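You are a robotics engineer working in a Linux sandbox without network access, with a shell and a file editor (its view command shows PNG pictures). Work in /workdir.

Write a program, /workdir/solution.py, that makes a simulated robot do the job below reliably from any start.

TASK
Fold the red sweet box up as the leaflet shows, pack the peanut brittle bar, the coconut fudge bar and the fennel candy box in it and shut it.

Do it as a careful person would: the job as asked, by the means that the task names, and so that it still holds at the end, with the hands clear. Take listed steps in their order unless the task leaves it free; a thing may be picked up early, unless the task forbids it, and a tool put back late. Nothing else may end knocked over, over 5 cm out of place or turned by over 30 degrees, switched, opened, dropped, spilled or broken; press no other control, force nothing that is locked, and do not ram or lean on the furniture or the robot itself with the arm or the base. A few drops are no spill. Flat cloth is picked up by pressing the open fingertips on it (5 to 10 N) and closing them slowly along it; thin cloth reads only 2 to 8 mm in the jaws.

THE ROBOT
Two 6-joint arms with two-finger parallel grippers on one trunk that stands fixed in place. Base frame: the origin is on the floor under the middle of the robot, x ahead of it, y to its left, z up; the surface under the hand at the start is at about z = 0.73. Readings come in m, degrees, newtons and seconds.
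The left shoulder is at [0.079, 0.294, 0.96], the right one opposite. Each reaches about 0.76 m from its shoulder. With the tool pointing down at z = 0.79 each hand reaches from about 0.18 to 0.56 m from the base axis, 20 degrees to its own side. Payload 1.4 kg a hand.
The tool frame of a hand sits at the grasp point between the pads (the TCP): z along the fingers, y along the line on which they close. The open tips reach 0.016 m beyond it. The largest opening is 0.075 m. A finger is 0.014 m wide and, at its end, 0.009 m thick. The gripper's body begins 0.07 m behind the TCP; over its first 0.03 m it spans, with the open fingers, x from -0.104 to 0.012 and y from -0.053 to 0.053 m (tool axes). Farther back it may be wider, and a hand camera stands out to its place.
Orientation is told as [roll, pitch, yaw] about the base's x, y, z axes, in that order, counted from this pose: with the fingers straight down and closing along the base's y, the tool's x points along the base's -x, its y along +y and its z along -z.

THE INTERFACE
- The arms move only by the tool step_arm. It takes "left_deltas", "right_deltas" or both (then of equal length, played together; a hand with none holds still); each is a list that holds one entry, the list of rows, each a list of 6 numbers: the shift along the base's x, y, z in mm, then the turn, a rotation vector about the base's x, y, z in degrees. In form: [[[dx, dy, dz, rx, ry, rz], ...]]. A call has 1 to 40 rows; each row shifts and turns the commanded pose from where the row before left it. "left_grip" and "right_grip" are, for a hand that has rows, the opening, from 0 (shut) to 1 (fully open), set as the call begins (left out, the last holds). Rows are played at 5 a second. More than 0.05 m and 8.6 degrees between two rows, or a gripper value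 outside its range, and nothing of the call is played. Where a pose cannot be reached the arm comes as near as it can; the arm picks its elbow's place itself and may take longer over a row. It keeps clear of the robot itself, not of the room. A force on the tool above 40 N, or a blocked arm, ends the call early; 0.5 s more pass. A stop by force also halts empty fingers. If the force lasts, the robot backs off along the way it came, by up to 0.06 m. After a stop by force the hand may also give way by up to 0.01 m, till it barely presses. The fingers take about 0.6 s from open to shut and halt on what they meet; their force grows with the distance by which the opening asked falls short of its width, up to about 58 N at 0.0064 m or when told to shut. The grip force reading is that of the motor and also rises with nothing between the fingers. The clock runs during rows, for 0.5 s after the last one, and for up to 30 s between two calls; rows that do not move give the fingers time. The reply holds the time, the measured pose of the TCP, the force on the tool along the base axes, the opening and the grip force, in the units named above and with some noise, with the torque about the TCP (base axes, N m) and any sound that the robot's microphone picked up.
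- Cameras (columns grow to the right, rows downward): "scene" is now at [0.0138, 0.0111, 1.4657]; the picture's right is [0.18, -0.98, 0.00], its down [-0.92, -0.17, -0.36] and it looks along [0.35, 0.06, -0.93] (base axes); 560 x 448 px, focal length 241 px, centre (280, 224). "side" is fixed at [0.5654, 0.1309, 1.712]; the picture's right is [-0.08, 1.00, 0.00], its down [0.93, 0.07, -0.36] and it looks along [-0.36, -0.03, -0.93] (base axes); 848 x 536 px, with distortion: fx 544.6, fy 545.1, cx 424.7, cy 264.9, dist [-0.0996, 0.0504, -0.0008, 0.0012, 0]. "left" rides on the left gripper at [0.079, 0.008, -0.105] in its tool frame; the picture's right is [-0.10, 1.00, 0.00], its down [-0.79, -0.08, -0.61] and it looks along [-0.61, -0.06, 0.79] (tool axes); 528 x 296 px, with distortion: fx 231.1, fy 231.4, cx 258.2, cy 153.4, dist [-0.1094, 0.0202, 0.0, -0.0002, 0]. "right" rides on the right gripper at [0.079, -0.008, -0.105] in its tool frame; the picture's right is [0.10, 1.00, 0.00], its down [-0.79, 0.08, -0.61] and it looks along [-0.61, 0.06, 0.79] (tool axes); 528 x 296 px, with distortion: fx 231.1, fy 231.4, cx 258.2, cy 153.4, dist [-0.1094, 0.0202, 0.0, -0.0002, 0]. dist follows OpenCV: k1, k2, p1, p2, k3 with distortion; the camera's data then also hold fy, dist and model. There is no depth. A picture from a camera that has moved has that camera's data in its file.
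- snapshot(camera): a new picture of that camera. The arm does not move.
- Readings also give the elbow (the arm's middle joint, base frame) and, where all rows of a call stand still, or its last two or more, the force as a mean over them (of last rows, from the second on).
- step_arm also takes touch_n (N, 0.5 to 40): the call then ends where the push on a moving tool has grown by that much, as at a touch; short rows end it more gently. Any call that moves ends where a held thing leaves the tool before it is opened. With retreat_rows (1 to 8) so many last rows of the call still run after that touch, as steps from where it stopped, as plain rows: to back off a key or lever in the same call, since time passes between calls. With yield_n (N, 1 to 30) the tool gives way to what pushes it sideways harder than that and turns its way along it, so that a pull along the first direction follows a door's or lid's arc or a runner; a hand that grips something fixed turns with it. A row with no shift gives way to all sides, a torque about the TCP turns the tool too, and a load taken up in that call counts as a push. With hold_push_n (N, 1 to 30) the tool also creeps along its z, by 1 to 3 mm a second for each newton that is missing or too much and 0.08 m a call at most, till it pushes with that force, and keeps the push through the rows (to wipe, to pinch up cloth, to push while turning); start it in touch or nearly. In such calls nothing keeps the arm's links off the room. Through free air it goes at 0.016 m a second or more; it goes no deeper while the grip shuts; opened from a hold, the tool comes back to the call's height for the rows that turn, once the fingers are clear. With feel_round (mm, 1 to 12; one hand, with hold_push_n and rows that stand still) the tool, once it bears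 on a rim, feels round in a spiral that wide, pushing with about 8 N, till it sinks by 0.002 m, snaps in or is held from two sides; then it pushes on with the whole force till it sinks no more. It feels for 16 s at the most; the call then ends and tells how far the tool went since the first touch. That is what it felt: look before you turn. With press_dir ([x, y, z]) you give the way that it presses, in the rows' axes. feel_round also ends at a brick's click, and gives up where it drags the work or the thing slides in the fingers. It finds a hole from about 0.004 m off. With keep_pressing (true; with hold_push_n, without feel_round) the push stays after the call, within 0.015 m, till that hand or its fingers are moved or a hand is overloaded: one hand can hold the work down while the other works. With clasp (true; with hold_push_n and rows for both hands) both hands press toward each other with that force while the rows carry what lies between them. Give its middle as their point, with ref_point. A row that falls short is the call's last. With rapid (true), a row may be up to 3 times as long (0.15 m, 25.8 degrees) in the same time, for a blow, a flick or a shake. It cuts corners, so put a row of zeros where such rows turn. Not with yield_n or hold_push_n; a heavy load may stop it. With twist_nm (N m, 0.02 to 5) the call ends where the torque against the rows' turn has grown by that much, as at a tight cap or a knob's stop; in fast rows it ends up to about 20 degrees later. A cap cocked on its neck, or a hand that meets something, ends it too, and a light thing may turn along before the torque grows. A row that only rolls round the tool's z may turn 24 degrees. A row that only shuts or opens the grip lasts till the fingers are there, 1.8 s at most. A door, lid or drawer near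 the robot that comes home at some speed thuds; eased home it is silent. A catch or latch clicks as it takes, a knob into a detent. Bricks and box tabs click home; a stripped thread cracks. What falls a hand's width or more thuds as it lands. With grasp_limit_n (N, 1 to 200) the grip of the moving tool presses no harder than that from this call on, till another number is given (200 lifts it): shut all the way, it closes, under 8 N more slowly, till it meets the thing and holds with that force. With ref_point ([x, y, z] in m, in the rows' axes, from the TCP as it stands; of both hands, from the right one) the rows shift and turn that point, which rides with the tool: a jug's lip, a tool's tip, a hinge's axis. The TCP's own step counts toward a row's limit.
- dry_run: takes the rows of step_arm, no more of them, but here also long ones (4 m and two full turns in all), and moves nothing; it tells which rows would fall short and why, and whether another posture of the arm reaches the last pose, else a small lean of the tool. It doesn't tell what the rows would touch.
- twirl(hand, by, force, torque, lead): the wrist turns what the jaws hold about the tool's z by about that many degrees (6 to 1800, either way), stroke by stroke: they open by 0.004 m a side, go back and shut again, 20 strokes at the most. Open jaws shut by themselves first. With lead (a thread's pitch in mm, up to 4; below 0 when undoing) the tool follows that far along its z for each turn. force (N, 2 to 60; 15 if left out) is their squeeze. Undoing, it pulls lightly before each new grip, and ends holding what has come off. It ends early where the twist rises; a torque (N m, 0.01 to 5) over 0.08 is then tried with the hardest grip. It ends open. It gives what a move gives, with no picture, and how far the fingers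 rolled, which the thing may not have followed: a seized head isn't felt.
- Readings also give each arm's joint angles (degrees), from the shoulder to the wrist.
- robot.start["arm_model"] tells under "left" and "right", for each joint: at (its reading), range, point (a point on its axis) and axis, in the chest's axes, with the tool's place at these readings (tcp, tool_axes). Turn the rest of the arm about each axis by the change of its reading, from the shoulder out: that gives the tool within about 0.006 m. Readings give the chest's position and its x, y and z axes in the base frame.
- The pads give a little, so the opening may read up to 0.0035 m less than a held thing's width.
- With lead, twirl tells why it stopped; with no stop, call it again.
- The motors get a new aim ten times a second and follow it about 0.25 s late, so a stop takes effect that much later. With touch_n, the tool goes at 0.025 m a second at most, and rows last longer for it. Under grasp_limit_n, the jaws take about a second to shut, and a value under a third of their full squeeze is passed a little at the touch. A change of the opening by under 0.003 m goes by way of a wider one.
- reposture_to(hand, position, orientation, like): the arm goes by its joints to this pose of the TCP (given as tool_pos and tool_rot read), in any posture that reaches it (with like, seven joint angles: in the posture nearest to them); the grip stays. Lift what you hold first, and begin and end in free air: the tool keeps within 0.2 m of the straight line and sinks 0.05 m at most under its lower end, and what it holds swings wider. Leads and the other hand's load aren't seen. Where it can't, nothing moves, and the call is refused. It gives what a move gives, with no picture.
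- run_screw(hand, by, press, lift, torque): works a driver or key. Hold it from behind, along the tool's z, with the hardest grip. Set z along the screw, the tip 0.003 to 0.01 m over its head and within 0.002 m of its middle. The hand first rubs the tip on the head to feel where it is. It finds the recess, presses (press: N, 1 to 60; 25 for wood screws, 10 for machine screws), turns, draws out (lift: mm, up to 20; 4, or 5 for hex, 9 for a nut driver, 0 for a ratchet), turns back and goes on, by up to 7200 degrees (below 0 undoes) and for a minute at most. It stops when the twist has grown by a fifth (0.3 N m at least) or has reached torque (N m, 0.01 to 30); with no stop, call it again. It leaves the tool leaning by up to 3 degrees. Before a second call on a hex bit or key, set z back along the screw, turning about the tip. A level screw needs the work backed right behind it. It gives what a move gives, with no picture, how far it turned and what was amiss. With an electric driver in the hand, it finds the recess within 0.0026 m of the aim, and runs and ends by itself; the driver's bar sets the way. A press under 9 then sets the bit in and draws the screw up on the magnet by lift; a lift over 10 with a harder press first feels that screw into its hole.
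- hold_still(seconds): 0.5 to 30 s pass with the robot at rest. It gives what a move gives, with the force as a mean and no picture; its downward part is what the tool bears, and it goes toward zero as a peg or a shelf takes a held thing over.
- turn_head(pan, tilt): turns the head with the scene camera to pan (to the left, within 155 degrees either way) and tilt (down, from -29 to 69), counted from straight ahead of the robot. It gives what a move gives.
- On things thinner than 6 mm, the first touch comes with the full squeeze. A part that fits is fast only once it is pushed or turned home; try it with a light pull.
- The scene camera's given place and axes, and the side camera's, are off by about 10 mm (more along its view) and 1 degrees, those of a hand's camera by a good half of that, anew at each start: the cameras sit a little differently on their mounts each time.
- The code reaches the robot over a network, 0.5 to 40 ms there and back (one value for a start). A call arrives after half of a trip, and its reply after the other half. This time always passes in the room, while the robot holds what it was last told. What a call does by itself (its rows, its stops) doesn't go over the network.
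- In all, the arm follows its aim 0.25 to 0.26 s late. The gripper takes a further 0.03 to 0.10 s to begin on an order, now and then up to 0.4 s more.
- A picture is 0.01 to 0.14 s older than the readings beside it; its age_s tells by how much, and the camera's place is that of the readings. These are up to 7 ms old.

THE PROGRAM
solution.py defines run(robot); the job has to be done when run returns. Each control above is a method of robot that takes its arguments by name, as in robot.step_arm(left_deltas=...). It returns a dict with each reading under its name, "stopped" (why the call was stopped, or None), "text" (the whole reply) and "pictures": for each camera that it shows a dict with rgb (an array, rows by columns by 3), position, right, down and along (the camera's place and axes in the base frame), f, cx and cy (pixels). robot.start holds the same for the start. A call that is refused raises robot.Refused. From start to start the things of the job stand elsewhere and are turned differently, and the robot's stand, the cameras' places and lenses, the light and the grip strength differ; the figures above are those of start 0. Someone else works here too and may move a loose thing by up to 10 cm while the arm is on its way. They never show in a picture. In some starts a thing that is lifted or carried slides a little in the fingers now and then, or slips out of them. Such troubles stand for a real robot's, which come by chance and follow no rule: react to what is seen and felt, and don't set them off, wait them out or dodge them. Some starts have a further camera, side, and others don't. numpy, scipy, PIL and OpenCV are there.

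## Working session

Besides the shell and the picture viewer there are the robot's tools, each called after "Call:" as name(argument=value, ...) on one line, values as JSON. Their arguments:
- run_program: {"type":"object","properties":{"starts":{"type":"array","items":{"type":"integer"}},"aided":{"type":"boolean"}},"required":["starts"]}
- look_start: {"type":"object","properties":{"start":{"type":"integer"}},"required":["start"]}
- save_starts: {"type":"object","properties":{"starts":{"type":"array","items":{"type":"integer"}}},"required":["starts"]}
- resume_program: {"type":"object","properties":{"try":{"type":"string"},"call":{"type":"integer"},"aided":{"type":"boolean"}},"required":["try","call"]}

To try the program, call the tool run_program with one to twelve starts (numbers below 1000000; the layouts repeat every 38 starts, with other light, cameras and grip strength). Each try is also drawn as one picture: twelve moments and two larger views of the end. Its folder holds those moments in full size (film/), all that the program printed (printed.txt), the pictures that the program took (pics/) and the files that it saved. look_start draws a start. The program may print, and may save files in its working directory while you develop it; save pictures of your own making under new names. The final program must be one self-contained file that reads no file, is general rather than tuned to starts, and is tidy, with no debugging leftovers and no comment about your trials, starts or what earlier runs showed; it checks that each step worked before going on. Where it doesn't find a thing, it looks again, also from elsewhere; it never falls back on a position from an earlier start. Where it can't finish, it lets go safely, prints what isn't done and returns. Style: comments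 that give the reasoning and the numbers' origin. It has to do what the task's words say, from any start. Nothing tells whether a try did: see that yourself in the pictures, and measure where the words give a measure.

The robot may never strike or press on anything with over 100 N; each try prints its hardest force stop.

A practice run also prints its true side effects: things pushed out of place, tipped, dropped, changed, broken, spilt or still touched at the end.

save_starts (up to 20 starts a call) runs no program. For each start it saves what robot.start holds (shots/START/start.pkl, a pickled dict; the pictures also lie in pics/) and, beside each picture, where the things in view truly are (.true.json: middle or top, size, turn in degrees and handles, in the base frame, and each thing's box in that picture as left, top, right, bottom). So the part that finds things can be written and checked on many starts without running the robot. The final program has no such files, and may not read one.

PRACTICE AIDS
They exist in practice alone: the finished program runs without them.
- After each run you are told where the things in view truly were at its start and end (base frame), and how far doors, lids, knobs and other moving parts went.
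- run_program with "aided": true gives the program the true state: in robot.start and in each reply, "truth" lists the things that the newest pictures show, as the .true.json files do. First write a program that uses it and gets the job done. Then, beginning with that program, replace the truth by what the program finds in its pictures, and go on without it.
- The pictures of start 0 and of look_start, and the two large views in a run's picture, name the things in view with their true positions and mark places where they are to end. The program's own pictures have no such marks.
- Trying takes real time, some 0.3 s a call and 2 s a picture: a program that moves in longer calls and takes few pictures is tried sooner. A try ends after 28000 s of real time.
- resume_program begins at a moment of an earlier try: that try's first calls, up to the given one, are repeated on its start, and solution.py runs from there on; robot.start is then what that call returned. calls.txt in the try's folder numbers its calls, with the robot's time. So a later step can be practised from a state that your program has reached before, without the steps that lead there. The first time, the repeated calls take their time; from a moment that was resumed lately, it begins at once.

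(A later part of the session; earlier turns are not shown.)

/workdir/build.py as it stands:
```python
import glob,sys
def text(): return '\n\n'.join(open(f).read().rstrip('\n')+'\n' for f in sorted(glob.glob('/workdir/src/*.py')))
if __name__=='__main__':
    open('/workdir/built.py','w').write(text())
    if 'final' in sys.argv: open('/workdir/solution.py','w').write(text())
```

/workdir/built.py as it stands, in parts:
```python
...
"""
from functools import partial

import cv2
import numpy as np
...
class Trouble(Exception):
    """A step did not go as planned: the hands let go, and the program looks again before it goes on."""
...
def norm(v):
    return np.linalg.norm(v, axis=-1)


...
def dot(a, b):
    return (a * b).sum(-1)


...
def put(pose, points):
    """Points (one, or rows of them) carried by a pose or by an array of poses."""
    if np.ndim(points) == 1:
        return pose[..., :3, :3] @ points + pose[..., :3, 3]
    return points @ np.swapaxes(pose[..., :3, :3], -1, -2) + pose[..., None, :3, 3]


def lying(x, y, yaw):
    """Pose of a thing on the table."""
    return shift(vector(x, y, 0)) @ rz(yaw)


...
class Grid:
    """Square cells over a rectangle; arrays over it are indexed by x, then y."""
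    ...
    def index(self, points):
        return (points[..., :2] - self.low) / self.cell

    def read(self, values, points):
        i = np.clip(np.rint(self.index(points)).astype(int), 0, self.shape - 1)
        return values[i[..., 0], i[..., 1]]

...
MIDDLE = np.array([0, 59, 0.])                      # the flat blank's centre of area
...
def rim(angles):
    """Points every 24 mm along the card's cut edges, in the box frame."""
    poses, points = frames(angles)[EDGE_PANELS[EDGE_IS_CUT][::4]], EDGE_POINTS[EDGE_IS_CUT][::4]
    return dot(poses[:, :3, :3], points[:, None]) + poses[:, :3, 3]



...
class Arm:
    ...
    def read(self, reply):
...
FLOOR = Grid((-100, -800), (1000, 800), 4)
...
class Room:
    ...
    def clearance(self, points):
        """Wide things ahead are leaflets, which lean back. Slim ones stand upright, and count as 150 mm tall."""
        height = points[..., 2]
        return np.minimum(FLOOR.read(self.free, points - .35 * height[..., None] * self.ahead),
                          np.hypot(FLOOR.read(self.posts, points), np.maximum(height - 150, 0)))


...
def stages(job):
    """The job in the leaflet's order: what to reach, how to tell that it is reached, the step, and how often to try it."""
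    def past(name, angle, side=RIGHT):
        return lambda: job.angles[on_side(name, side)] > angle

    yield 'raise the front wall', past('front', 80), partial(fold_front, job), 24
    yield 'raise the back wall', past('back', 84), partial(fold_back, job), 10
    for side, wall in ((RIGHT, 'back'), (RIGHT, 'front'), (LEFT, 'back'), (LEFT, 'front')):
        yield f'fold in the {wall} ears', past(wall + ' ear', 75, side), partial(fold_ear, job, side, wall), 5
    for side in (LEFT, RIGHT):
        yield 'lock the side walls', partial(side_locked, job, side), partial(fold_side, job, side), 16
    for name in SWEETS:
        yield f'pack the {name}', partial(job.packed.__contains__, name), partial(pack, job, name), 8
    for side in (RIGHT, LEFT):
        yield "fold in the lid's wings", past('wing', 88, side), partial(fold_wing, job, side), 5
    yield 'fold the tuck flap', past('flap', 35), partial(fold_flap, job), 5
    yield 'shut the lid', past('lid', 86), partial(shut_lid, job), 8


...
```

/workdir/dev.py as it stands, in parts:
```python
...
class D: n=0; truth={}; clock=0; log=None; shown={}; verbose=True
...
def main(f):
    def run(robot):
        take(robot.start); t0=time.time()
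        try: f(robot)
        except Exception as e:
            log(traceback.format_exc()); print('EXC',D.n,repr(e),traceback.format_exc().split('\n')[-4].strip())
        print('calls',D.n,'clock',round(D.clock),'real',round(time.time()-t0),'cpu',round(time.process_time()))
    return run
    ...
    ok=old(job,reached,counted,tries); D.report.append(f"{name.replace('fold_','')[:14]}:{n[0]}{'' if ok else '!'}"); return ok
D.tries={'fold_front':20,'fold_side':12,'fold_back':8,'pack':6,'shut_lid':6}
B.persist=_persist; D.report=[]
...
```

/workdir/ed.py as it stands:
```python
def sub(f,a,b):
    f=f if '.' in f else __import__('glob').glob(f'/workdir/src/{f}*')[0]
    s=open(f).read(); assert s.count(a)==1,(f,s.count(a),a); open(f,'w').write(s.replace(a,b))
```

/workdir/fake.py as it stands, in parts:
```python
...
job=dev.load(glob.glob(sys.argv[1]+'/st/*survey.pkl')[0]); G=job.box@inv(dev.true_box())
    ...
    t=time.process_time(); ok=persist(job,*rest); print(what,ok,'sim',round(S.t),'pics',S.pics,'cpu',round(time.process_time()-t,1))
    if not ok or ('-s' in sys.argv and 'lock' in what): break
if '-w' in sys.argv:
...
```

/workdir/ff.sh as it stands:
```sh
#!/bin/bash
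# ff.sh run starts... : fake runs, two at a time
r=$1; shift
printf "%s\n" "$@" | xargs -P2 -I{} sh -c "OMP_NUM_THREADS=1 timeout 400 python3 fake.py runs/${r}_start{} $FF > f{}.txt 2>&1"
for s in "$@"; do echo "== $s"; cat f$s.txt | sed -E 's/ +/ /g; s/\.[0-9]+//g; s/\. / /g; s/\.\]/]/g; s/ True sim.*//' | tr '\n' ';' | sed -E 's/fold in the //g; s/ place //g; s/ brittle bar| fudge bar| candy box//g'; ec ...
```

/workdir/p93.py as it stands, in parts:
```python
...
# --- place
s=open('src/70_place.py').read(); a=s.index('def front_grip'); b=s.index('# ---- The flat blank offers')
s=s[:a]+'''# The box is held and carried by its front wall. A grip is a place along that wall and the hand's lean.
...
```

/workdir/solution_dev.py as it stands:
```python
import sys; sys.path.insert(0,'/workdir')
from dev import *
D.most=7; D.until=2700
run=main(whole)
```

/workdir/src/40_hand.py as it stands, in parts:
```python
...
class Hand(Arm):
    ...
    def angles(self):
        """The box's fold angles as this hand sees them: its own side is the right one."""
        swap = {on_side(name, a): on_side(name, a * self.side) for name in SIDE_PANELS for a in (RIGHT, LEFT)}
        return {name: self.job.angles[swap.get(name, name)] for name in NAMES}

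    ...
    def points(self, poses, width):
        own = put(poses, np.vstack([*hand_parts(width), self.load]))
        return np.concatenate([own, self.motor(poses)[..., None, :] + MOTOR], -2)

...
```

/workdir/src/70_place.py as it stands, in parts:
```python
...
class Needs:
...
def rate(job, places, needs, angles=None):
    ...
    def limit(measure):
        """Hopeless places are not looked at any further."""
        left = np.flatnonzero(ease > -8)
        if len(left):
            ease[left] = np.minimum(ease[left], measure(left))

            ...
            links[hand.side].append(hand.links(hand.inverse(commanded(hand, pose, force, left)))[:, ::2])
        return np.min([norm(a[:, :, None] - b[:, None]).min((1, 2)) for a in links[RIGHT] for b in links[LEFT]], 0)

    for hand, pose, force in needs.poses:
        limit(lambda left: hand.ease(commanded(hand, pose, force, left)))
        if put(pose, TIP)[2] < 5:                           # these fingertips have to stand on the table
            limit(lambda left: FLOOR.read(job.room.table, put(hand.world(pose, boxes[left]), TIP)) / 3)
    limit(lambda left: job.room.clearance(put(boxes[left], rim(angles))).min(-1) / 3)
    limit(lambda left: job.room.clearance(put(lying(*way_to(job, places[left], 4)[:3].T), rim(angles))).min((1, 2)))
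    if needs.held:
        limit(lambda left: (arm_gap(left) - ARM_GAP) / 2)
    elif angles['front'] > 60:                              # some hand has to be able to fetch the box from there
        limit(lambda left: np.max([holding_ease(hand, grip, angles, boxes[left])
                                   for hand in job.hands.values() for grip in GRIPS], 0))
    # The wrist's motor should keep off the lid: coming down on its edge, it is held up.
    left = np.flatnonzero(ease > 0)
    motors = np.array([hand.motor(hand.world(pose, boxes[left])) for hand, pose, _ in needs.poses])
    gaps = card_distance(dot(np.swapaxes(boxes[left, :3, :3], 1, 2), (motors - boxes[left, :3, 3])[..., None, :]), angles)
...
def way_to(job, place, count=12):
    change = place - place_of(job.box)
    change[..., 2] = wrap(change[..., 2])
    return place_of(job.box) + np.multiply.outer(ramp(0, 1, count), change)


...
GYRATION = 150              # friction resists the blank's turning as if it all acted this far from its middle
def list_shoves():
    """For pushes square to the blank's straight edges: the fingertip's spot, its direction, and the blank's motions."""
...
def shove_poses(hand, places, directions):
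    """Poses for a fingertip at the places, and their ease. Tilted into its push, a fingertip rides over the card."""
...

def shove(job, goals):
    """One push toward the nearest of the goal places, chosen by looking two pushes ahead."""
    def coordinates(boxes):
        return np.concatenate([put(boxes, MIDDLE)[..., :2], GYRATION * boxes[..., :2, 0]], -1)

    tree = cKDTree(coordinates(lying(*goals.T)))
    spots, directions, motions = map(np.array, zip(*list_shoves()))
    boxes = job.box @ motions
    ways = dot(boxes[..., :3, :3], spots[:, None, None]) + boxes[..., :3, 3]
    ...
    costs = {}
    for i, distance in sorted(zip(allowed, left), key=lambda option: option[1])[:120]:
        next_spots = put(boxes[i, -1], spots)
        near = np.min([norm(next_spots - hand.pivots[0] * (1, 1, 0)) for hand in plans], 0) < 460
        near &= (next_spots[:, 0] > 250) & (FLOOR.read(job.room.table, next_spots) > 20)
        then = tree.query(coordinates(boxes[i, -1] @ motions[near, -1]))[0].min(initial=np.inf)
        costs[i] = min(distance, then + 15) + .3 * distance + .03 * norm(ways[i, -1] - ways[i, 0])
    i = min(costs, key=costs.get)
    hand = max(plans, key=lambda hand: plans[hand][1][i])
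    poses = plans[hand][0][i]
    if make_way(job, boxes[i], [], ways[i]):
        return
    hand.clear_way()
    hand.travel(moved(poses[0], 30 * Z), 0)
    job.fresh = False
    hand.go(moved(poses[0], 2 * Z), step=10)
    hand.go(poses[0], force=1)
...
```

View /workdir/v/a.png

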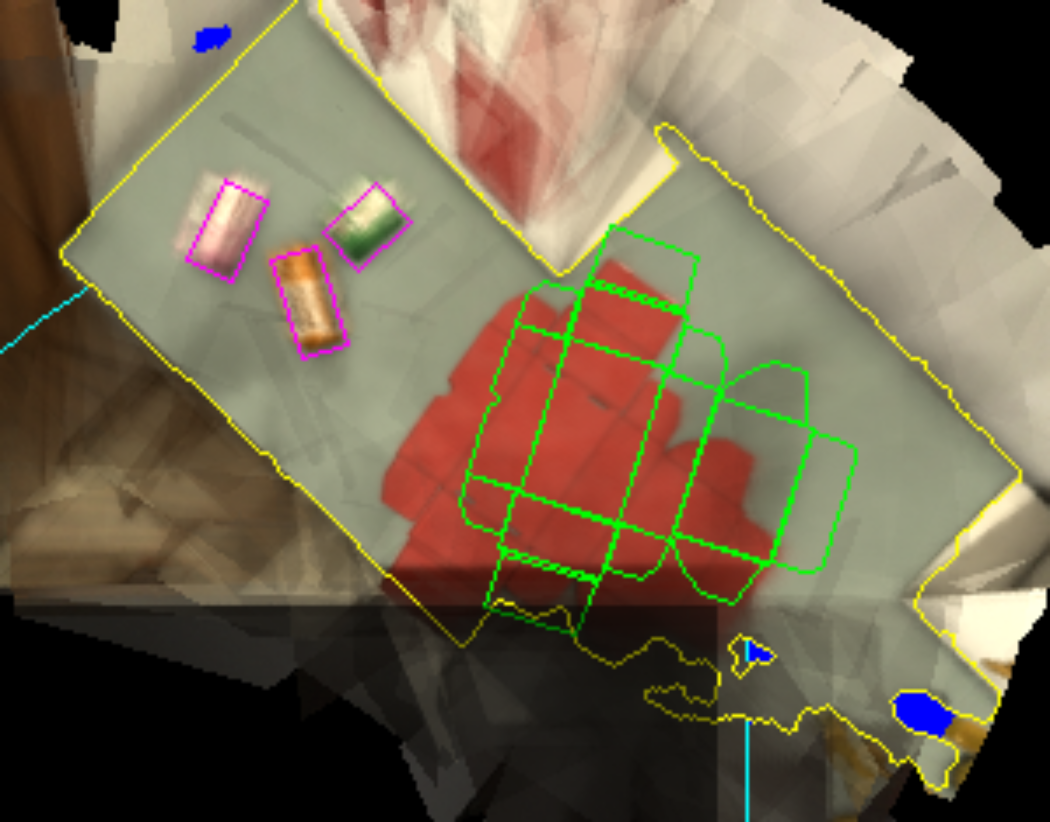

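```bash
cd /workdir; cp src/70_place.py /tmp/70_before.py; python3 - <<'EOF'
from ed import sub
s=open('src/70_place.py').read()
a=s.index("def shove(job, goals):"); b=s.index("    hand = max(plans, key=lambda hand: plans[hand][1][i])")
s=s[:a]+'''SHOVE_SPOTS, SHOVE_DIRECTIONS, SHOVE_MOTIONS = map(np.array, zip(*list_shoves()))
REACH = Grid((96, -720), (720, 720), 12)


def shove_ways(box):
    """For each push from this pose of the blank: its poses on the way, and the fingertip's places from 9 mm before."""
    boxes = box @ SHOVE_MOTIONS
    ways = dot(boxes[..., :3, :3], SHOVE_SPOTS[:, None, None]) + boxes[..., :3, 3]
    return boxes, np.concatenate([put(box, SHOVE_SPOTS - 9 * SHOVE_DIRECTIONS)[:, None], ways], 1)


def first_shove(job, goals, reachable):
    """Which of the reachable pushes begins the best series toward one of the goal places, by a best-first search."""
    def coordinates(boxes):
        return np.concatenate([put(boxes, MIDDLE)[..., :2], GYRATION * boxes[..., :2, 0]], -1)

    tree, edge, cells = cKDTree(coordinates(lying(*goals.T))), rim({}), REACH.points.reshape(-1, 1, 3)
    maps = [shove_poses(hand, cells, -X + 0 * cells[:, 0])[1].reshape(REACH.shape) > 5 for hand in job.hands.values()]
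    queue, seen, best = [(0, 0, -1, 0, job.box)], set(), (np.inf, None)
    while queue and len(seen) < 250 and queue[0][0] < best[0]:
        _, spent, first, _, box = heappop(queue)
        if (cell := tuple(coordinates(box) // 24)) in seen:
            continue
        seen.add(cell)
        boxes, ways = shove_ways(box)
        pushes = np.flatnonzero(reachable if first < 0 else np.any([REACH.read(reach, ways).all(1) for reach in maps], 0))
        room = job.room.clearance(put(boxes[pushes], edge)).min(-1)
        table = FLOOR.read(job.room.table, put(boxes[pushes], MIDDLE))
        pushes = pushes[(room.min(1) >= np.minimum(room[:, 0] - 4, 15)) & (table[:, -1] >= np.minimum(table[:, 0], 70))]
        for i, left in zip(pushes, tree.query(coordinates(boxes[pushes, -1]))[0]):
            # Pushes go less true the longer they are, and the first one should bring some gain of its own.
            cost = spent + 15 + .03 * norm(ways[i, -1] - ways[i, 0]) + .2 * left * (first < 0)
            heappush(queue, (cost + left, cost, i if first < 0 else first, len(queue) + 1e6 * len(seen), boxes[i, -1]))
            best = min(best, (cost + 3 * left, i if first < 0 else first))
    if best[1] is None:
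        raise Trouble('the blank cannot be shoved')
    return best[1]


def shove(job, goals):
    """Push the blank once, on its way to one of the goal places."""
    (boxes, ways), directions = shove_ways(job.box), SHOVE_DIRECTIONS @ job.box[:3, :3].T
    plans = {hand: shove_poses(hand, ways, directions) for hand in job.hands.values()}
    i = first_shove(job, goals, np.max([ease for _, ease in plans.values()], 0) > 4)
'''+s[b:]
open('src/70_place.py','w').write(s)
sub('10','from functools import partial\n','from functools import partial\nfrom heapq import heappop, heappush\n')
sub('70','''    limit(lambda left: job.room.clearance(put(lying(*way_to(job, places[left], 4)[:3].T), rim(angles))).min((1, 2)))
''','''    if angles['front'] > 60:                                # carried by that wall, the box goes the straight way
        limit(lambda left: job.room.clearance(put(lying(*way_to(job, places[left], 4)[:3].T), rim(angles))).min((1, 2)))
''')
EOF
python3 build.py; sed -i "s/if not ok or ('-s' in sys.argv and 'lock' in what): break/if not ok or ('-s' in sys.argv and 'lock' in what) or '-f' in sys.argv: break/" fake.py; (FF=-f ./ff.sh 097 0 > /tmp/o1 &) ; FF=-s ./ff.sh 101 28 | cut -c1-1500; cat /tmp/o1; tail -1 f0.txt
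```

```text
== 28
 shoved to [ 295 -162 217]; shoved to [307 -97 245 ]; moved peanut [460 160 60]; moved fennel [ 500 60 -120]; shoved to [307 -97 245 ]; moved peanut [ 460 160 -120]; shoved to [307 -97 245 ]; shoved to [307 -97 245 ]; shoved to [294 4 268]; shoved to [283 29 -78 ];drawn coconut; shoved to [283 29 -78 ];drawn coconut; shoved to [283 29 -78 ];drawn coconut; shoved to [283 29 -78 ]; shoved to [305 53 -51]; shoved to [351 51 -23]; shoved to [387 55 -2]; shoved to [424 33 16]; shoved to [425 13 16]; shoved to [424 28 18];[ 300 -140 36] left [5];raise the front wall;[330 -80 12] left [8];[ 270 -140 -18] right [3];[ 345 -160 6] right [12];raise the back wall;[ 360 -160 -6] right [12];back ears;[ 360 -160 0] right [12];front ears;[ 359 -159 -0] left [12];back ears;[ 359 -159 -0] left [12];front ears;[ 360 -160 -6] left [10];[ 359 -159 -5] left [9];[ 345 -160 -6] left [12];[ 359 -159 -5] left [9];lock the side walls;
== 0
drawn peanut; shoved to [ 227 -125 -9]; moved peanut [280 380 180]; shoved to [ 227 -125 -9]; shoved to [ 228 -149 -36]; shoved to [ 291 -166 -63 ]; shoved to [ 330 -206 -74]; shoved to [ 354 -173 -79 ];[ 354 -173 -79 ] right [12];raise the front wall;
raise the front wall True sim 185 pics 13 cpu 35.6
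```

```bash
cd /workdir; ls -d runs/*/st/*survey.pkl | cut -d/ -f2 | tr '\n' ' '; echo; time FF=-f ./ff.sh 097 16 17 18 21 23 24 26 31 34 35 | cut -c1-600 | tr '\n' ' ' | sed 's/== /\n/g'; for s in 16 17 18 21 23 24 26 31 34 35; do echo -n "$s: $(grep -c 'TRY fold_front' runs/097_start$s/log.txt) "; done
```

```text
088_start3 089_start16 089_start3 089_start5 091_start14 091_start3 091_start5 091_start6 091_start9 092_start0 092_start14 092_start16 092_start2 092_start28 092_start3 092_start31 092_start5 092_start6 092_start9 095_start0 095_start1 095_start10 095_start11 095_start14 095_start22 095_start3 095_start34 095_start4 095_start6 095_start7 095_start8 097_start0 097_start12 097_start16 097_start17 097_start18 097_start21 097_start23 097_start24 097_start26 097_start31 097_start34 097_start35 101_start28 

16  moved peanut [340 520 120]; moved fennel [ 240 380 -120];[495 100 72] left [12];raise the front wall; 
17  shoved to [ 311 -217 -49]; shoved to [ 359 -157 -51]; shoved to [ 375 -162 -59];[ 375 -162 -59] right [12];raise the front wall; 
18  shoved to [ 420 -183 -47];[ 420 -180 -60] right [12];raise the front wall; 
21  moved coconut [240 400 150]; shoved to [ 293 -135 -12]; shoved to [ 359 -156 -38]; shoved to [ 413 -197 -54];[ 390 -180 -54] right [12];raise the front wall; 
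23  shoved to [ 378 -146 246]; shoved to [370 -86 -85]; shoved to [ 375 -177 -72];[ 375 -177 -72] right [12];raise the front wall; 
24  shoved to [ 413 -192 -34];[ 375 -180 -54] right [12];raise the front wall; 
26  moved coconut [520 380 0]; shoved to [ 451 -169 -26]; shoved to [ 434 -140 -40 ];[ 450 -140 -66] right [12];raise the front wall; 
31  moved peanut [ 300 -560 150]; shoved to [ 318 -164 -51]; shoved to [ 359 -208 -60]; shoved to [ 374 -199 -59];[ 374 -199 -59] right [11];raise the front wall; 
34  moved coconut [ 260 -560 -30]; shoved to [ 365 -247 -39]; shoved to [ 357 -141 -65]; shoved to [ 380 -165 -72];[ 380 -165 -72] right [12];raise the front wall; 
35  moved fennel [360 400 0]; shoved to [ 244 -146 1]; shoved to [ 250 -188 -24]; shoved to [ 315 -193 -51]; shoved to [ 361 -224 -62]; shoved to [ 391 -162 -71];[ 391 -162 -71] right [12];raise the front wall; 16: 5 17: 6 18: 4 21: 5 23: 7 24: 3 26: 4 31: 6 34: 5 35: 8 
real	3m1.430s
user	4m42.802s
sys	0m15.272s
```

```bash
cd /workdir; python3 - <<'EOF'
from ed import sub
sub('90',"partial(fold_front, job), 24","partial(fold_front, job), 32")
sub('90',"partial(fold_back, job), 10","partial(fold_back, job), 12")
sub('90',"partial(fold_ear, job, side, wall), 5","partial(fold_ear, job, side, wall), 6")
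sub('90',"partial(pack, job, name), 8","partial(pack, job, name), 10")
sub('90',"partial(fold_wing, job, side), 5","partial(fold_wing, job, side), 6")
sub('90',"partial(fold_flap, job), 5","partial(fold_flap, job), 6")
sub('90',"partial(shut_lid, job), 8","partial(shut_lid, job), 10")
sub('dev.py',"D.tries={'fold_front':20,'fold_side':12,'fold_back':8,'pack':6,'shut_lid':6}","D.tries={'fold_front':26,'fold_side':12,'fold_back':9,'pack':7,'shut_lid':7}")
EOF
python3 build.py; ./ff.sh 097 12 31 | cut -c1-2000 | sed -E 's/.*(lock the side walls.*)/\1/'; cat > solution.py <<'EOF'
import sys; sys.path.insert(0,'/workdir')
from dev import *
D.most=12; D.until=3200
run=main(whole)
EOF
cp solution.py solution_dev.py; rm -rf src_102; cp -r src src_102; df -h /workdir | tail -1
```

```text
== 12
lock the side walls;[420 60 30] left [12]; moved peanut [416 57 -60];pack the peanut;[419 59 29] left [12]; moved coconut [416 57 -60];pack the coconut;[419 59 29] left [12]; moved fennel [416 57 119];pack the fennel;[420 60 0] right [12];lid's wings;[405 60 6] left [12];lid's wings;[404 59 5] left [9];fold the tuck flap;[404 59 5] left [11];shut the lid;
== 31
lock the side walls;[ 390 -160 -42] right [12]; moved peanut [ 386 -157 -132 ];pack the peanut;[ 330 -100 -42] left [5]; moved coconut [326 -97 48];pack the coconut;[330 -80 -42] left [5]; moved fennel [326 -77 48 ];pack the fennel;[345 -80 -36] right [12];lid's wings;[ 345 -140 -12] left [12];lid's wings;[ 345 -140 -36] right [12];fold the tuck flap;[ 344 -140 -35] right [12];shut the lid;
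/dev/vda        252G  7.5G   74G  10% /
```

Call:
run_program(starts=[28,31,13,15,19,20,25,27,29,32,36,37], aided=true)

```text
start 28: the program ran to its end; ended at 827 s after 462 calls; force stops 0; side effects: sb brittle on the floor; sb fudge on the floor; sb fennel on the floor; picture: runs/102_start28/film.png
truly, at the start (base frame, m): red sweet box middle [0.311, -0.212, 0.731], turned 145.0 degrees; peanut brittle bar middle [0.482, 0.038, 0.738], turned 17.0 degrees; red sweet box inside top [0.309, -0.216, 0.733], turned 145.0 degrees; coconut fudge bar middle [0.561, 0.132, 0.738], turned 156.0 degrees; fennel candy box middle [0.566, -0.027, 0.739], turned 131.0 degrees; red sweet box back wall middle [0.258, -0.287, 0.731], turned to -0.0 degrees (shut 90.0, open 0.0); red sweet box left outer wall middle [0.414, -0.286, 0.731], turned to -0.0 degrees (shut 90.0, open 0.0); red sweet box left back ear middle [0.354, -0.353, 0.731], turned to 0.0 degrees (shut 90.0, open 0.0); red sweet box front wall middle [0.364, -0.138, 0.731], turned to 0.0 degrees (shut 90.0, open 0.0); red sweet box right back ear middle [0.164, -0.218, 0.731], turned to 0.0 degrees (shut 90.0, open 0.0); red sweet box right outer wall middle [0.209, -0.139, 0.731], turned to -0.0 degrees (shut 90.0, open 0.0); red sweet box right front ear middle [0.269, -0.072, 0.731], turned to -0.0 degrees (shut 90.0, open 0.0); red sweet box lid middle [0.206, -0.36, 0.731], turned to -0.0 degrees (shut 90.0, open 0.0); red sweet box left wall top middle [0.443, -0.306, 0.731], turned to 0.0 degrees (shut 90.0, open 0.0); red sweet box left front ear middle [0.458, -0.207, 0.731], turned to -0.0 degrees (shut 90.0, open 0.0); red sweet box left lid wing middle [0.292,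 -0.422, 0.731], turned to 0.0 degrees (shut 90.0, open 0.0)
truly, at the end (base frame, m): red sweet box middle [0.403, 0.025, 0.732], turned -85.0 degrees; peanut brittle bar middle [0.297, 0.191, 0.008], turned 115.0 degrees; red sweet box inside top [0.407, 0.026, 0.733], turned -85.0 degrees; coconut fudge bar middle [0.36, 0.218, 0.008], turned -20.0 degrees; fennel candy box middle [0.022, 0.664, 0.009], turned -81.0 degrees; red sweet box left front ear middle [0.304, 0.134, 0.732], turned to 0.0 degrees (shut 90.0, open 0.0); red sweet box left outer wall middle [0.393, 0.151, 0.732], turned to 0.0 degrees (shut 90.0, open 0.0); red sweet box left wall top middle [0.39, 0.187, 0.732], turned to -0.0 degrees (shut 90.0, open 0.0); red sweet box left inner wall middle [0.387, 0.222, 0.732], turned to 0.1 degrees (shut 90.0, open 0.0); red sweet box front wall middle [0.312, 0.018, 0.732], turned to 0.0 degrees (shut 90.0, open 0.0); red sweet box left back ear middle [0.484, 0.148, 0.732], turned to 0.5 degrees (shut 90.0, open 0.0); red sweet box back wall middle [0.495, 0.033, 0.732], turned to -0.0 degrees (shut 90.0, open 0.0); red sweet box left lid wing middle [0.576, 0.146, 0.732], turned to 0.0 degrees (shut 90.0, open 0.0); red sweet box right front ear middle [0.323, -0.098, 0.732], turned to 0.0 degrees (shut 90.0, open 0.0); red sweet box right outer wall middle [0.413, -0.1, 0.732], turned to 0.0 degrees (shut 90.0, open 0.0); red sweet box lid middle [0.584, 0.04, 0.732], turned to -0.0 degrees (shut 90.0, open 0.0)
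truly, parts that move: red sweet box back wall turns from 90 (shut) to 0 (open) degrees: -0 at the start, -0 to -0 on the way, -0 at the end; red sweet box left outer wall turns from 90 (shut) to 0 (open) degrees: -0 at the start, -0 to 0.2 on the way, 0 at the end; red sweet box left back ear turns from 90 (shut) to 0 (open) degrees: 0 at the start, 0 to 0.5 on the way, 0.5 at the end; red sweet box front wall turns from 90 (shut) to 0 (open) degrees: 0 at the start, 0 to 0 on the way, 0 at the end; red sweet box right back ear turns from 90 (shut) to 0 (open) degrees: 0 at the start, 0 to 0 on the way, 0 at the end; red sweet box right outer wall turns from 90 (shut) to 0 (open) degrees: -0 at the start, -0.1 to 0.5 on the way, 0 at the end; red sweet box right front ear turns from 90 (shut) to 0 (open) degrees: -0 at the start, -0 to -0 on the way, 0 at the end; red sweet box lid turns from 90 (shut) to 0 (open) degrees: -0 at the start, -0 to -0 on the way, -0 at the end
survey():1 troubles 1
EXC 462 Enough('tries fold_front()') if n[0]>D.tries.get(name.split('(')[0],5): raise Enough('tries '+name)
calls 462 clock 827 real 1391 cpu 200

start 31: the program ran to its end; ended at 2031 s after 1105 calls; force stops 0; side effects: none; picture: runs/102_start31/film.png
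truly, at the start (base frame, m): red sweet box middle [0.321, -0.17, 0.731], turned -142.0 degrees; peanut brittle bar middle [0.554, -0.147, 0.738], turned 176.0 degrees; red sweet box inside top [0.323, -0.173, 0.733], turned -142.0 degrees; coconut fudge bar middle [0.441, 0.083, 0.738], turned 27.0 degrees; fennel candy box middle [0.644, 0.014, 0.739], turned -79.0 degrees; red sweet box right back ear middle [0.285, -0.312, 0.731], turned to 0.0 degrees (shut 90.0, open 0.0); red sweet box back wall middle [0.377, -0.242, 0.731], turned to -0.0 degrees (shut 90.0, open 0.0); red sweet box right outer wall middle [0.222, -0.247, 0.731], turned to -0.0 degrees (shut 90.0, open 0.0); red sweet box right wall top middle [0.193, -0.27, 0.731], turned to 0.0 degrees (shut 90.0, open 0.0); red sweet box right lid wing middle [0.35, -0.378, 0.731], turned to 0.0 degrees (shut 90.0, open 0.0); red sweet box lid middle [0.433, -0.312, 0.731], turned to -0.0 degrees (shut 90.0, open 0.0); red sweet box right inner wall middle [0.166, -0.291, 0.731], turned to 0.0 degrees (shut 90.0, open 0.0); red sweet box right front ear middle [0.174, -0.171, 0.731], turned to -0.0 degrees (shut 90.0, open 0.0); red sweet box front wall middle [0.264, -0.098, 0.731], turned to 0.0 degrees (shut 90.0, open 0.0); red sweet box left back ear middle [0.468, -0.169, 0.731], turned to 0.0 degrees (shut 90.0, open 0.0); red sweet box left outer wall middle [0.42, -0.092, 0.731], turned to -0.0 degrees (shut 90.0, open 0.0)
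truly, at the end (base frame, m): red sweet box middle [0.337, -0.113, 0.731], turned -115.0 degrees; peanut brittle bar middle [0.334, -0.108, 0.741], turned -114.0 degrees; red sweet box inside top [0.341, -0.115, 0.733], turned -115.0 degrees; coconut fudge bar middle [0.334, -0.109, 0.757], turned -116.0 degrees; fennel candy box middle [0.324, -0.109, 0.775], turned -96.0 degrees; red sweet box lid middle [0.338, -0.113, 0.794], turned to 91.5 degrees (shut 90.0, open 0.0); red sweet box right wall top middle [0.3, -0.195, 0.797], turned to 82.8 degrees (shut 90.0, open 0.0); red sweet box back wall middle [0.391, -0.137, 0.764], turned to 90.8 degrees (shut 90.0, open 0.0); red sweet box right lid wing middle [0.306, -0.184, 0.77], turned to 100.2 degrees (shut 90.0, open 0.0); red sweet box right back ear middle [0.329, -0.208, 0.762], turned to 89.5 degrees (shut 90.0, open 0.0); red sweet box right inner wall middle [0.302, -0.192, 0.765], turned to 96.5 degrees (shut 90.0, open 0.0); red sweet box right outer wall middle [0.299, -0.198, 0.764], turned to 89.6 degrees (shut 90.0, open 0.0); red sweet box right front ear middle [0.27, -0.181, 0.763], turned to 89.5 degrees (shut 90.0, open 0.0); red sweet box tuck flap middle [0.286, -0.09, 0.763], turned to 88.1 degrees (shut 90.0, open 0.0); red sweet box front wall middle [0.284, -0.088, 0.764], turned to 89.4 degrees (shut 90.0, open 0.0); red sweet box left wall top middle [0.375, -0.031, 0.797], turned to 84.4 degrees (shut 90.0, open 0.0)
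truly, parts that move: red sweet box right back ear turns from 90 (shut) to 0 (open) degrees: 0 at the start, -26.5 to 156.7 on the way, 89.5 at the end; red sweet box back wall turns from 90 (shut) to 0 (open) degrees: -0 at the start, -0.2 to 148.4 on the way, 90.8 at the end; red sweet box right outer wall turns from 90 (shut) to 0 (open) degrees: -0 at the start, -0.9 to 90.4 on the way, 89.6 at the end; red sweet box right wall top turns from 90 (shut) to 0 (open) degrees: 0 at the start, -2.1 to 98.7 on the way, 82.8 at the end; red sweet box right lid wing turns from 90 (shut) to 0 (open) degrees: 0 at the start, -1.5 to 172 on the way, 100.2 at the end; red sweet box lid turns from 90 (shut) to 0 (open) degrees: -0 at the start, -6.3 to 91.5 on the way, 91.5 at the end; red sweet box right inner wall turns from 90 (shut) to 0 (open) degrees: 0 at the start, -0.7 to 111.6 on the way, 96.5 at the end; red sweet box right front ear turns from 90 (shut) to 0 (open) degrees: -0 at the start, -51.6 to 152.3 on the way, 89.5 at the end
survey():1 front():11 back():4 ear(1,back):1 ear(1,front):2 ear(-1,back):1 ear(-1,front):1 side(-1):4 side(1):4 pack(peanutbri:3 pack(coconutfu:1 pack(fennelcan:1 wing(1):1 wing(-1):1 flap():1 shut_lid():1 troubles 4
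calls 1105 clock 2031 real 4197 cpu 340

start 13: the program ran to its end; ended at 1651 s after 880 calls; force stops 1, the hardest at 40 N; side effects: none; picture: runs/102_start13/film.png
truly, at the start (base frame, m): red sweet box middle [0.435, -0.162, 0.731], turned -104.0 degrees; peanut brittle bar middle [0.354, 0.42, 0.738], turned 77.0 degrees; red sweet box inside top [0.439, -0.163, 0.733], turned -104.0 degrees; coconut fudge bar middle [0.488, 0.166, 0.738], turned 13.0 degrees; fennel candy box middle [0.345, 0.15, 0.739], turned 67.0 degrees; red sweet box front wall middle [0.346, -0.14, 0.731], turned to 0.0 degrees (shut 90.0, open 0.0); red sweet box left front ear middle [0.376, -0.028, 0.731], turned to -0.0 degrees (shut 90.0, open 0.0); red sweet box left outer wall middle [0.466, -0.04, 0.731], turned to -0.0 degrees (shut 90.0, open 0.0); red sweet box right front ear middle [0.319, -0.253, 0.731], turned to -0.0 degrees (shut 90.0, open 0.0); red sweet box left wall top middle [0.475, -0.006, 0.731], turned to 0.0 degrees (shut 90.0, open 0.0); red sweet box left inner wall middle [0.483, 0.029, 0.731], turned to 0.0 degrees (shut 90.0, open 0.0); red sweet box right outer wall middle [0.404, -0.285, 0.731], turned to -0.0 degrees (shut 90.0, open 0.0); red sweet box back wall middle [0.524, -0.185, 0.731], turned to -0.0 degrees (shut 90.0, open 0.0); red sweet box left back ear middle [0.551, -0.072, 0.731], turned to 0.0 degrees (shut 90.0, open 0.0); red sweet box right wall top middle [0.395, -0.319, 0.731], turned to 0.0 degrees (shut 90.0, open 0.0); red sweet box right back ear middle [0.494, -0.297, 0.731], turned to 0.0 degrees (shut 90.0, open 0.0)
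truly, at the end (base frame, m): red sweet box middle [0.385, 0.018, 0.731], turned -83.0 degrees; peanut brittle bar middle [0.376, 0.021, 0.741], turned -83.0 degrees; coconut fudge bar middle [0.375, 0.017, 0.757], turned -83.0 degrees; fennel candy box middle [0.376, 0.013, 0.775], turned -83.0 degrees; red sweet box left wall top middle [0.374, 0.107, 0.797], turned to 78.5 degrees (shut 90.0, open 0.0); red sweet box front wall middle [0.326, 0.01, 0.764], turned to 89.1 degrees (shut 90.0, open 0.0); red sweet box tuck flap middle [0.329, 0.01, 0.763], turned to 88.3 degrees (shut 90.0, open 0.0); red sweet box lid middle [0.386, 0.018, 0.794], turned to 91.3 degrees (shut 90.0, open 0.0); red sweet box left front ear middle [0.341, 0.103, 0.763], turned to 89.5 degrees (shut 90.0, open 0.0); red sweet box left lid wing middle [0.376, 0.095, 0.77], turned to 100.4 degrees (shut 90.0, open 0.0); red sweet box left inner wall middle [0.374, 0.103, 0.766], turned to 100.8 degrees (shut 90.0, open 0.0); red sweet box left outer wall middle [0.373, 0.11, 0.764], turned to 89.7 degrees (shut 90.0, open 0.0); red sweet box left back ear middle [0.406, 0.111, 0.762], turned to 89.5 degrees (shut 90.0, open 0.0); red sweet box right wall top middle [0.397, -0.072, 0.797], turned to 84.0 degrees (shut 90.0, open 0.0); red sweet box right lid wing middle [0.396, -0.058, 0.771], turned to 102.6 degrees (shut 90.0, open 0.0); red sweet box right front ear middle [0.364, -0.076, 0.763], turned to 89.5 degrees (shut 90.0, open 0.0)
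truly, parts that move: red sweet box front wall turns from 90 (shut) to 0 (open) degrees: 0 at the start, 0 to 153.2 on the way, 89.1 at the end; red sweet box left front ear turns from 90 (shut) to 0 (open) degrees: -0 at the start, -47.2 to 151.5 on the way, 89.5 at the end; red sweet box left outer wall turns from 90 (shut) to 0 (open) degrees: -0 at the start, -0.1 to 90.4 on the way, 89.7 at the end; red sweet box right front ear turns from 90 (shut) to 0 (open) degrees: -0 at the start, -47.2 to 152.1 on the way, 89.5 at the end; red sweet box left wall top turns from 90 (shut) to 0 (open) degrees: 0 at the start, -1.5 to 87 on the way, 78.5 at the end; red sweet box left inner wall turns from 90 (shut) to 0 (open) degrees: 0 at the start, -0.3 to 111.5 on the way, 100.8 at the end; red sweet box right outer wall turns from 90 (shut) to 0 (open) degrees: -0 at the start, -0.1 to 90.4 on the way, 89.6 at the end; red sweet box back wall turns from 90 (shut) to 0 (open) degrees: -0 at the start, -0.1 to 148 on the way, 91 at the end
survey():1 front():3 back():3 ear(1,back):1 ear(1,front):1 ear(-1,back):1 ear(-1,front):2 side(-1):4 side(1):4 pack(peanutbri:1 pack(coconutfu:1 pack(fennelcan:1 wing(1):2 wing(-1):1 flap():1 shut_lid():1 troubles 2
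calls 880 clock 1651 real 3668 cpu 310

start 15: the program ran to its end; ended at 1825 s after 941 calls; force stops 1, the hardest at 40 N; side effects: none; picture: runs/102_start15/film.png
truly, at the start (base frame, m): red sweet box middle [0.394, -0.178, 0.731], turned -111.0 degrees; peanut brittle bar middle [0.336, 0.118, 0.738], turned -60.0 degrees; red sweet box inside top [0.397, -0.18, 0.733], turned -111.0 degrees; coconut fudge bar middle [0.312, 0.346, 0.738], turned -136.0 degrees; fennel candy box middle [0.424, 0.242, 0.739], turned 156.0 degrees; red sweet box front wall middle [0.308, -0.146, 0.731], turned to 0.0 degrees (shut 90.0, open 0.0); red sweet box left inner wall middle [0.464, 0.006, 0.731], turned to 0.0 degrees (shut 90.0, open 0.0); red sweet box left front ear middle [0.351, -0.037, 0.731], turned to -0.0 degrees (shut 90.0, open 0.0); red sweet box left wall top middle [0.451, -0.027, 0.731], turned to 0.0 degrees (shut 90.0, open 0.0); red sweet box right front ear middle [0.268, -0.255, 0.731], turned to -0.0 degrees (shut 90.0, open 0.0); red sweet box left outer wall middle [0.439, -0.061, 0.731], turned to -0.0 degrees (shut 90.0, open 0.0); red sweet box right outer wall middle [0.349, -0.296, 0.731], turned to -0.0 degrees (shut 90.0, open 0.0); red sweet box back wall middle [0.479, -0.211, 0.731], turned to -0.0 degrees (shut 90.0, open 0.0); red sweet box right wall top middle [0.336, -0.329, 0.731], turned to 0.0 degrees (shut 90.0, open 0.0); red sweet box left back ear middle [0.519, -0.102, 0.731], turned to 0.0 degrees (shut 90.0, open 0.0); red sweet box right back ear middle [0.436, -0.319, 0.731], turned to 0.0 degrees (shut 90.0, open 0.0)
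truly, at the end (base frame, m): red sweet box middle [0.359, -0.036, 0.731], turned -92.0 degrees; peanut brittle bar middle [0.353, -0.034, 0.741], turned -93.0 degrees; red sweet box inside top [0.363, -0.037, 0.733], turned -92.0 degrees; coconut fudge bar middle [0.351, -0.032, 0.757], turned 85.0 degrees; fennel candy box middle [0.351, -0.034, 0.775], turned 87.0 degrees; red sweet box right wall top middle [0.355, -0.127, 0.797], turned to 81.4 degrees (shut 90.0, open 0.0); red sweet box right front ear middle [0.322, -0.125, 0.763], turned to 89.5 degrees (shut 90.0, open 0.0); red sweet box right lid wing middle [0.357, -0.113, 0.771], turned to 102.4 degrees (shut 90.0, open 0.0); red sweet box right inner wall middle [0.356, -0.123, 0.766], turned to 97.9 degrees (shut 90.0, open 0.0); red sweet box right outer wall middle [0.355, -0.13, 0.764], turned to 89.6 degrees (shut 90.0, open 0.0); red sweet box lid middle [0.359, -0.036, 0.794], turned to 91.2 degrees (shut 90.0, open 0.0); red sweet box front wall middle [0.299, -0.034, 0.764], turned to 89.2 degrees (shut 90.0, open 0.0); red sweet box tuck flap middle [0.302, -0.034, 0.763], turned to 88.4 degrees (shut 90.0, open 0.0); red sweet box back wall middle [0.417, -0.039, 0.764], turned to 91.1 degrees (shut 90.0, open 0.0); red sweet box left wall top middle [0.362, 0.054, 0.797], turned to 78.6 degrees (shut 90.0, open 0.0); red sweet box left lid wing middle [0.362, 0.041, 0.77], turned to 101.1 degrees (shut 90.0, open 0.0)
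truly, parts that move: red sweet box front wall turns from 90 (shut) to 0 (open) degrees: 0 at the start, 0 to 152 on the way, 89.2 at the end; red sweet box left inner wall turns from 90 (shut) to 0 (open) degrees: 0 at the start, -0.1 to 112.4 on the way, 100.5 at the end; red sweet box left front ear turns from 90 (shut) to 0 (open) degrees: -0 at the start, -42.3 to 149.8 on the way, 89.5 at the end; red sweet box left wall top turns from 90 (shut) to 0 (open) degrees: 0 at the start, -2.1 to 90.6 on the way, 78.6 at the end; red sweet box right front ear turns from 90 (shut) to 0 (open) degrees: -0 at the start, -42.3 to 151.1 on the way, 89.5 at the end; red sweet box left outer wall turns from 90 (shut) to 0 (open) degrees: -0 at the start, -0.1 to 90.4 on the way, 89.7 at the end; red sweet box right outer wall turns from 90 (shut) to 0 (open) degrees: -0 at the start, -0.5 to 90.4 on the way, 89.6 at the end; red sweet box back wall turns from 90 (shut) to 0 (open) degrees: -0 at the start, -0.1 to 147.9 on the way, 91.1 at the end
survey():1 front():3 back():3 ear(1,back):1 ear(1,front):1 ear(-1,back):1 ear(-1,front):1 side(-1):7 side(1):4 pack(peanutbri:1 pack(coconutfu:1 pack(fennelcan:1 wing(1):2 wing(-1):1 flap():1 shut_lid():1 troubles 3
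calls 941 clock 1824 real 4170 cpu 373

start 19: the program ran to its end; ended at 1805 s after 941 calls; force stops 0; side effects: none; picture: runs/102_start19/film.png
truly, at the start (base frame, m): red sweet box middle [0.317, -0.093, 0.731], turned -103.0 degrees; peanut brittle bar middle [0.324, 0.267, 0.738], turned 98.0 degrees; red sweet box inside top [0.321, -0.094, 0.733], turned -103.0 degrees; coconut fudge bar middle [0.315, 0.374, 0.738], turned 20.0 degrees; fennel candy box middle [0.46, 0.127, 0.739], turned 134.0 degrees; red sweet box front wall middle [0.228, -0.073, 0.731], turned to 0.0 degrees (shut 90.0, open 0.0); red sweet box left front ear middle [0.254, 0.04, 0.731], turned to -0.0 degrees (shut 90.0, open 0.0); red sweet box left outer wall middle [0.344, 0.03, 0.731], turned to -0.0 degrees (shut 90.0, open 0.0); red sweet box left wall top middle [0.352, 0.065, 0.731], turned to 0.0 degrees (shut 90.0, open 0.0); red sweet box back wall middle [0.406, -0.113, 0.731], turned to -0.0 degrees (shut 90.0, open 0.0); red sweet box left back ear middle [0.43, 0.001, 0.731], turned to 0.0 degrees (shut 90.0, open 0.0); red sweet box left inner wall middle [0.36, 0.099, 0.731], turned to 0.0 degrees (shut 90.0, open 0.0); red sweet box right front ear middle [0.204, -0.187, 0.731], turned to -0.0 degrees (shut 90.0, open 0.0); red sweet box right outer wall middle [0.29, -0.216, 0.731], turned to -0.0 degrees (shut 90.0, open 0.0); leaflet middle [0.631, 0.262, 0.863], turned -95.0 degrees; red sweet box right back ear middle [0.38, -0.226, 0.731], turned to 0.0 degrees (shut 90.0, open 0.0)
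truly, at the end (base frame, m): red sweet box middle [0.386, -0.023, 0.731], turned -89.0 degrees; peanut brittle bar middle [0.381, -0.023, 0.741], turned -89.0 degrees; red sweet box inside top [0.39, -0.023, 0.733], turned -89.0 degrees; coconut fudge bar middle [0.377, -0.028, 0.757], turned -89.0 degrees; fennel candy box middle [0.379, -0.021, 0.775], turned 91.0 degrees; red sweet box left wall top middle [0.385, 0.068, 0.797], turned to 84.2 degrees (shut 90.0, open 0.0); red sweet box left lid wing middle [0.386, 0.055, 0.77], turned to 100.7 degrees (shut 90.0, open 0.0); red sweet box left outer wall middle [0.385, 0.071, 0.764], turned to 89.6 degrees (shut 90.0, open 0.0); red sweet box left inner wall middle [0.385, 0.064, 0.765], turned to 95.2 degrees (shut 90.0, open 0.0); red sweet box left front ear middle [0.352, 0.067, 0.763], turned to 89.5 degrees (shut 90.0, open 0.0); red sweet box left back ear middle [0.417, 0.068, 0.762], turned to 89.5 degrees (shut 90.0, open 0.0); red sweet box lid middle [0.387, -0.023, 0.794], turned to 91.1 degrees (shut 90.0, open 0.0); red sweet box tuck flap middle [0.33, -0.023, 0.763], turned to 88.5 degrees (shut 90.0, open 0.0); red sweet box front wall middle [0.327, -0.023, 0.764], turned to 89.1 degrees (shut 90.0, open 0.0); red sweet box back wall middle [0.445, -0.022, 0.764], turned to 91.2 degrees (shut 90.0, open 0.0); red sweet box right wall top middle [0.387, -0.113, 0.797], turned to 82.8 degrees (shut 90.0, open 0.0)
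truly, parts that move: red sweet box front wall turns from 90 (shut) to 0 (open) degrees: 0 at the start, 0 to 153 on the way, 89.1 at the end; red sweet box left front ear turns from 90 (shut) to 0 (open) degrees: -0 at the start, -46.2 to 150.9 on the way, 89.5 at the end; red sweet box left outer wall turns from 90 (shut) to 0 (open) degrees: -0 at the start, -0.1 to 90.4 on the way, 89.6 at the end; red sweet box left wall top turns from 90 (shut) to 0 (open) degrees: 0 at the start, -2.1 to 98.6 on the way, 84.2 at the end; red sweet box back wall turns from 90 (shut) to 0 (open) degrees: -0 at the start, -0.1 to 147.9 on the way, 91.2 at the end; red sweet box left back ear turns from 90 (shut) to 0 (open) degrees: 0 at the start, -27.8 to 160.5 on the way, 89.5 at the end; red sweet box left inner wall turns from 90 (shut) to 0 (open) degrees: 0 at the start, -0.5 to 111.4 on the way, 95.2 at the end; red sweet box right front ear turns from 90 (shut) to 0 (open) degrees: -0 at the start, -46.2 to 150.2 on the way, 89.5 at the end
survey():1 front():8 back():5 ear(1,back):1 ear(1,front):1 ear(-1,back):1 ear(-1,front):2 side(-1):4 side(1):3 pack(peanutbri:1 pack(coconutfu:1 pack(fennelcan:1 wing(1):1 wing(-1):1 flap():1 shut_lid():1 troubles 1
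calls 941 clock 1805 real 4015 cpu 347

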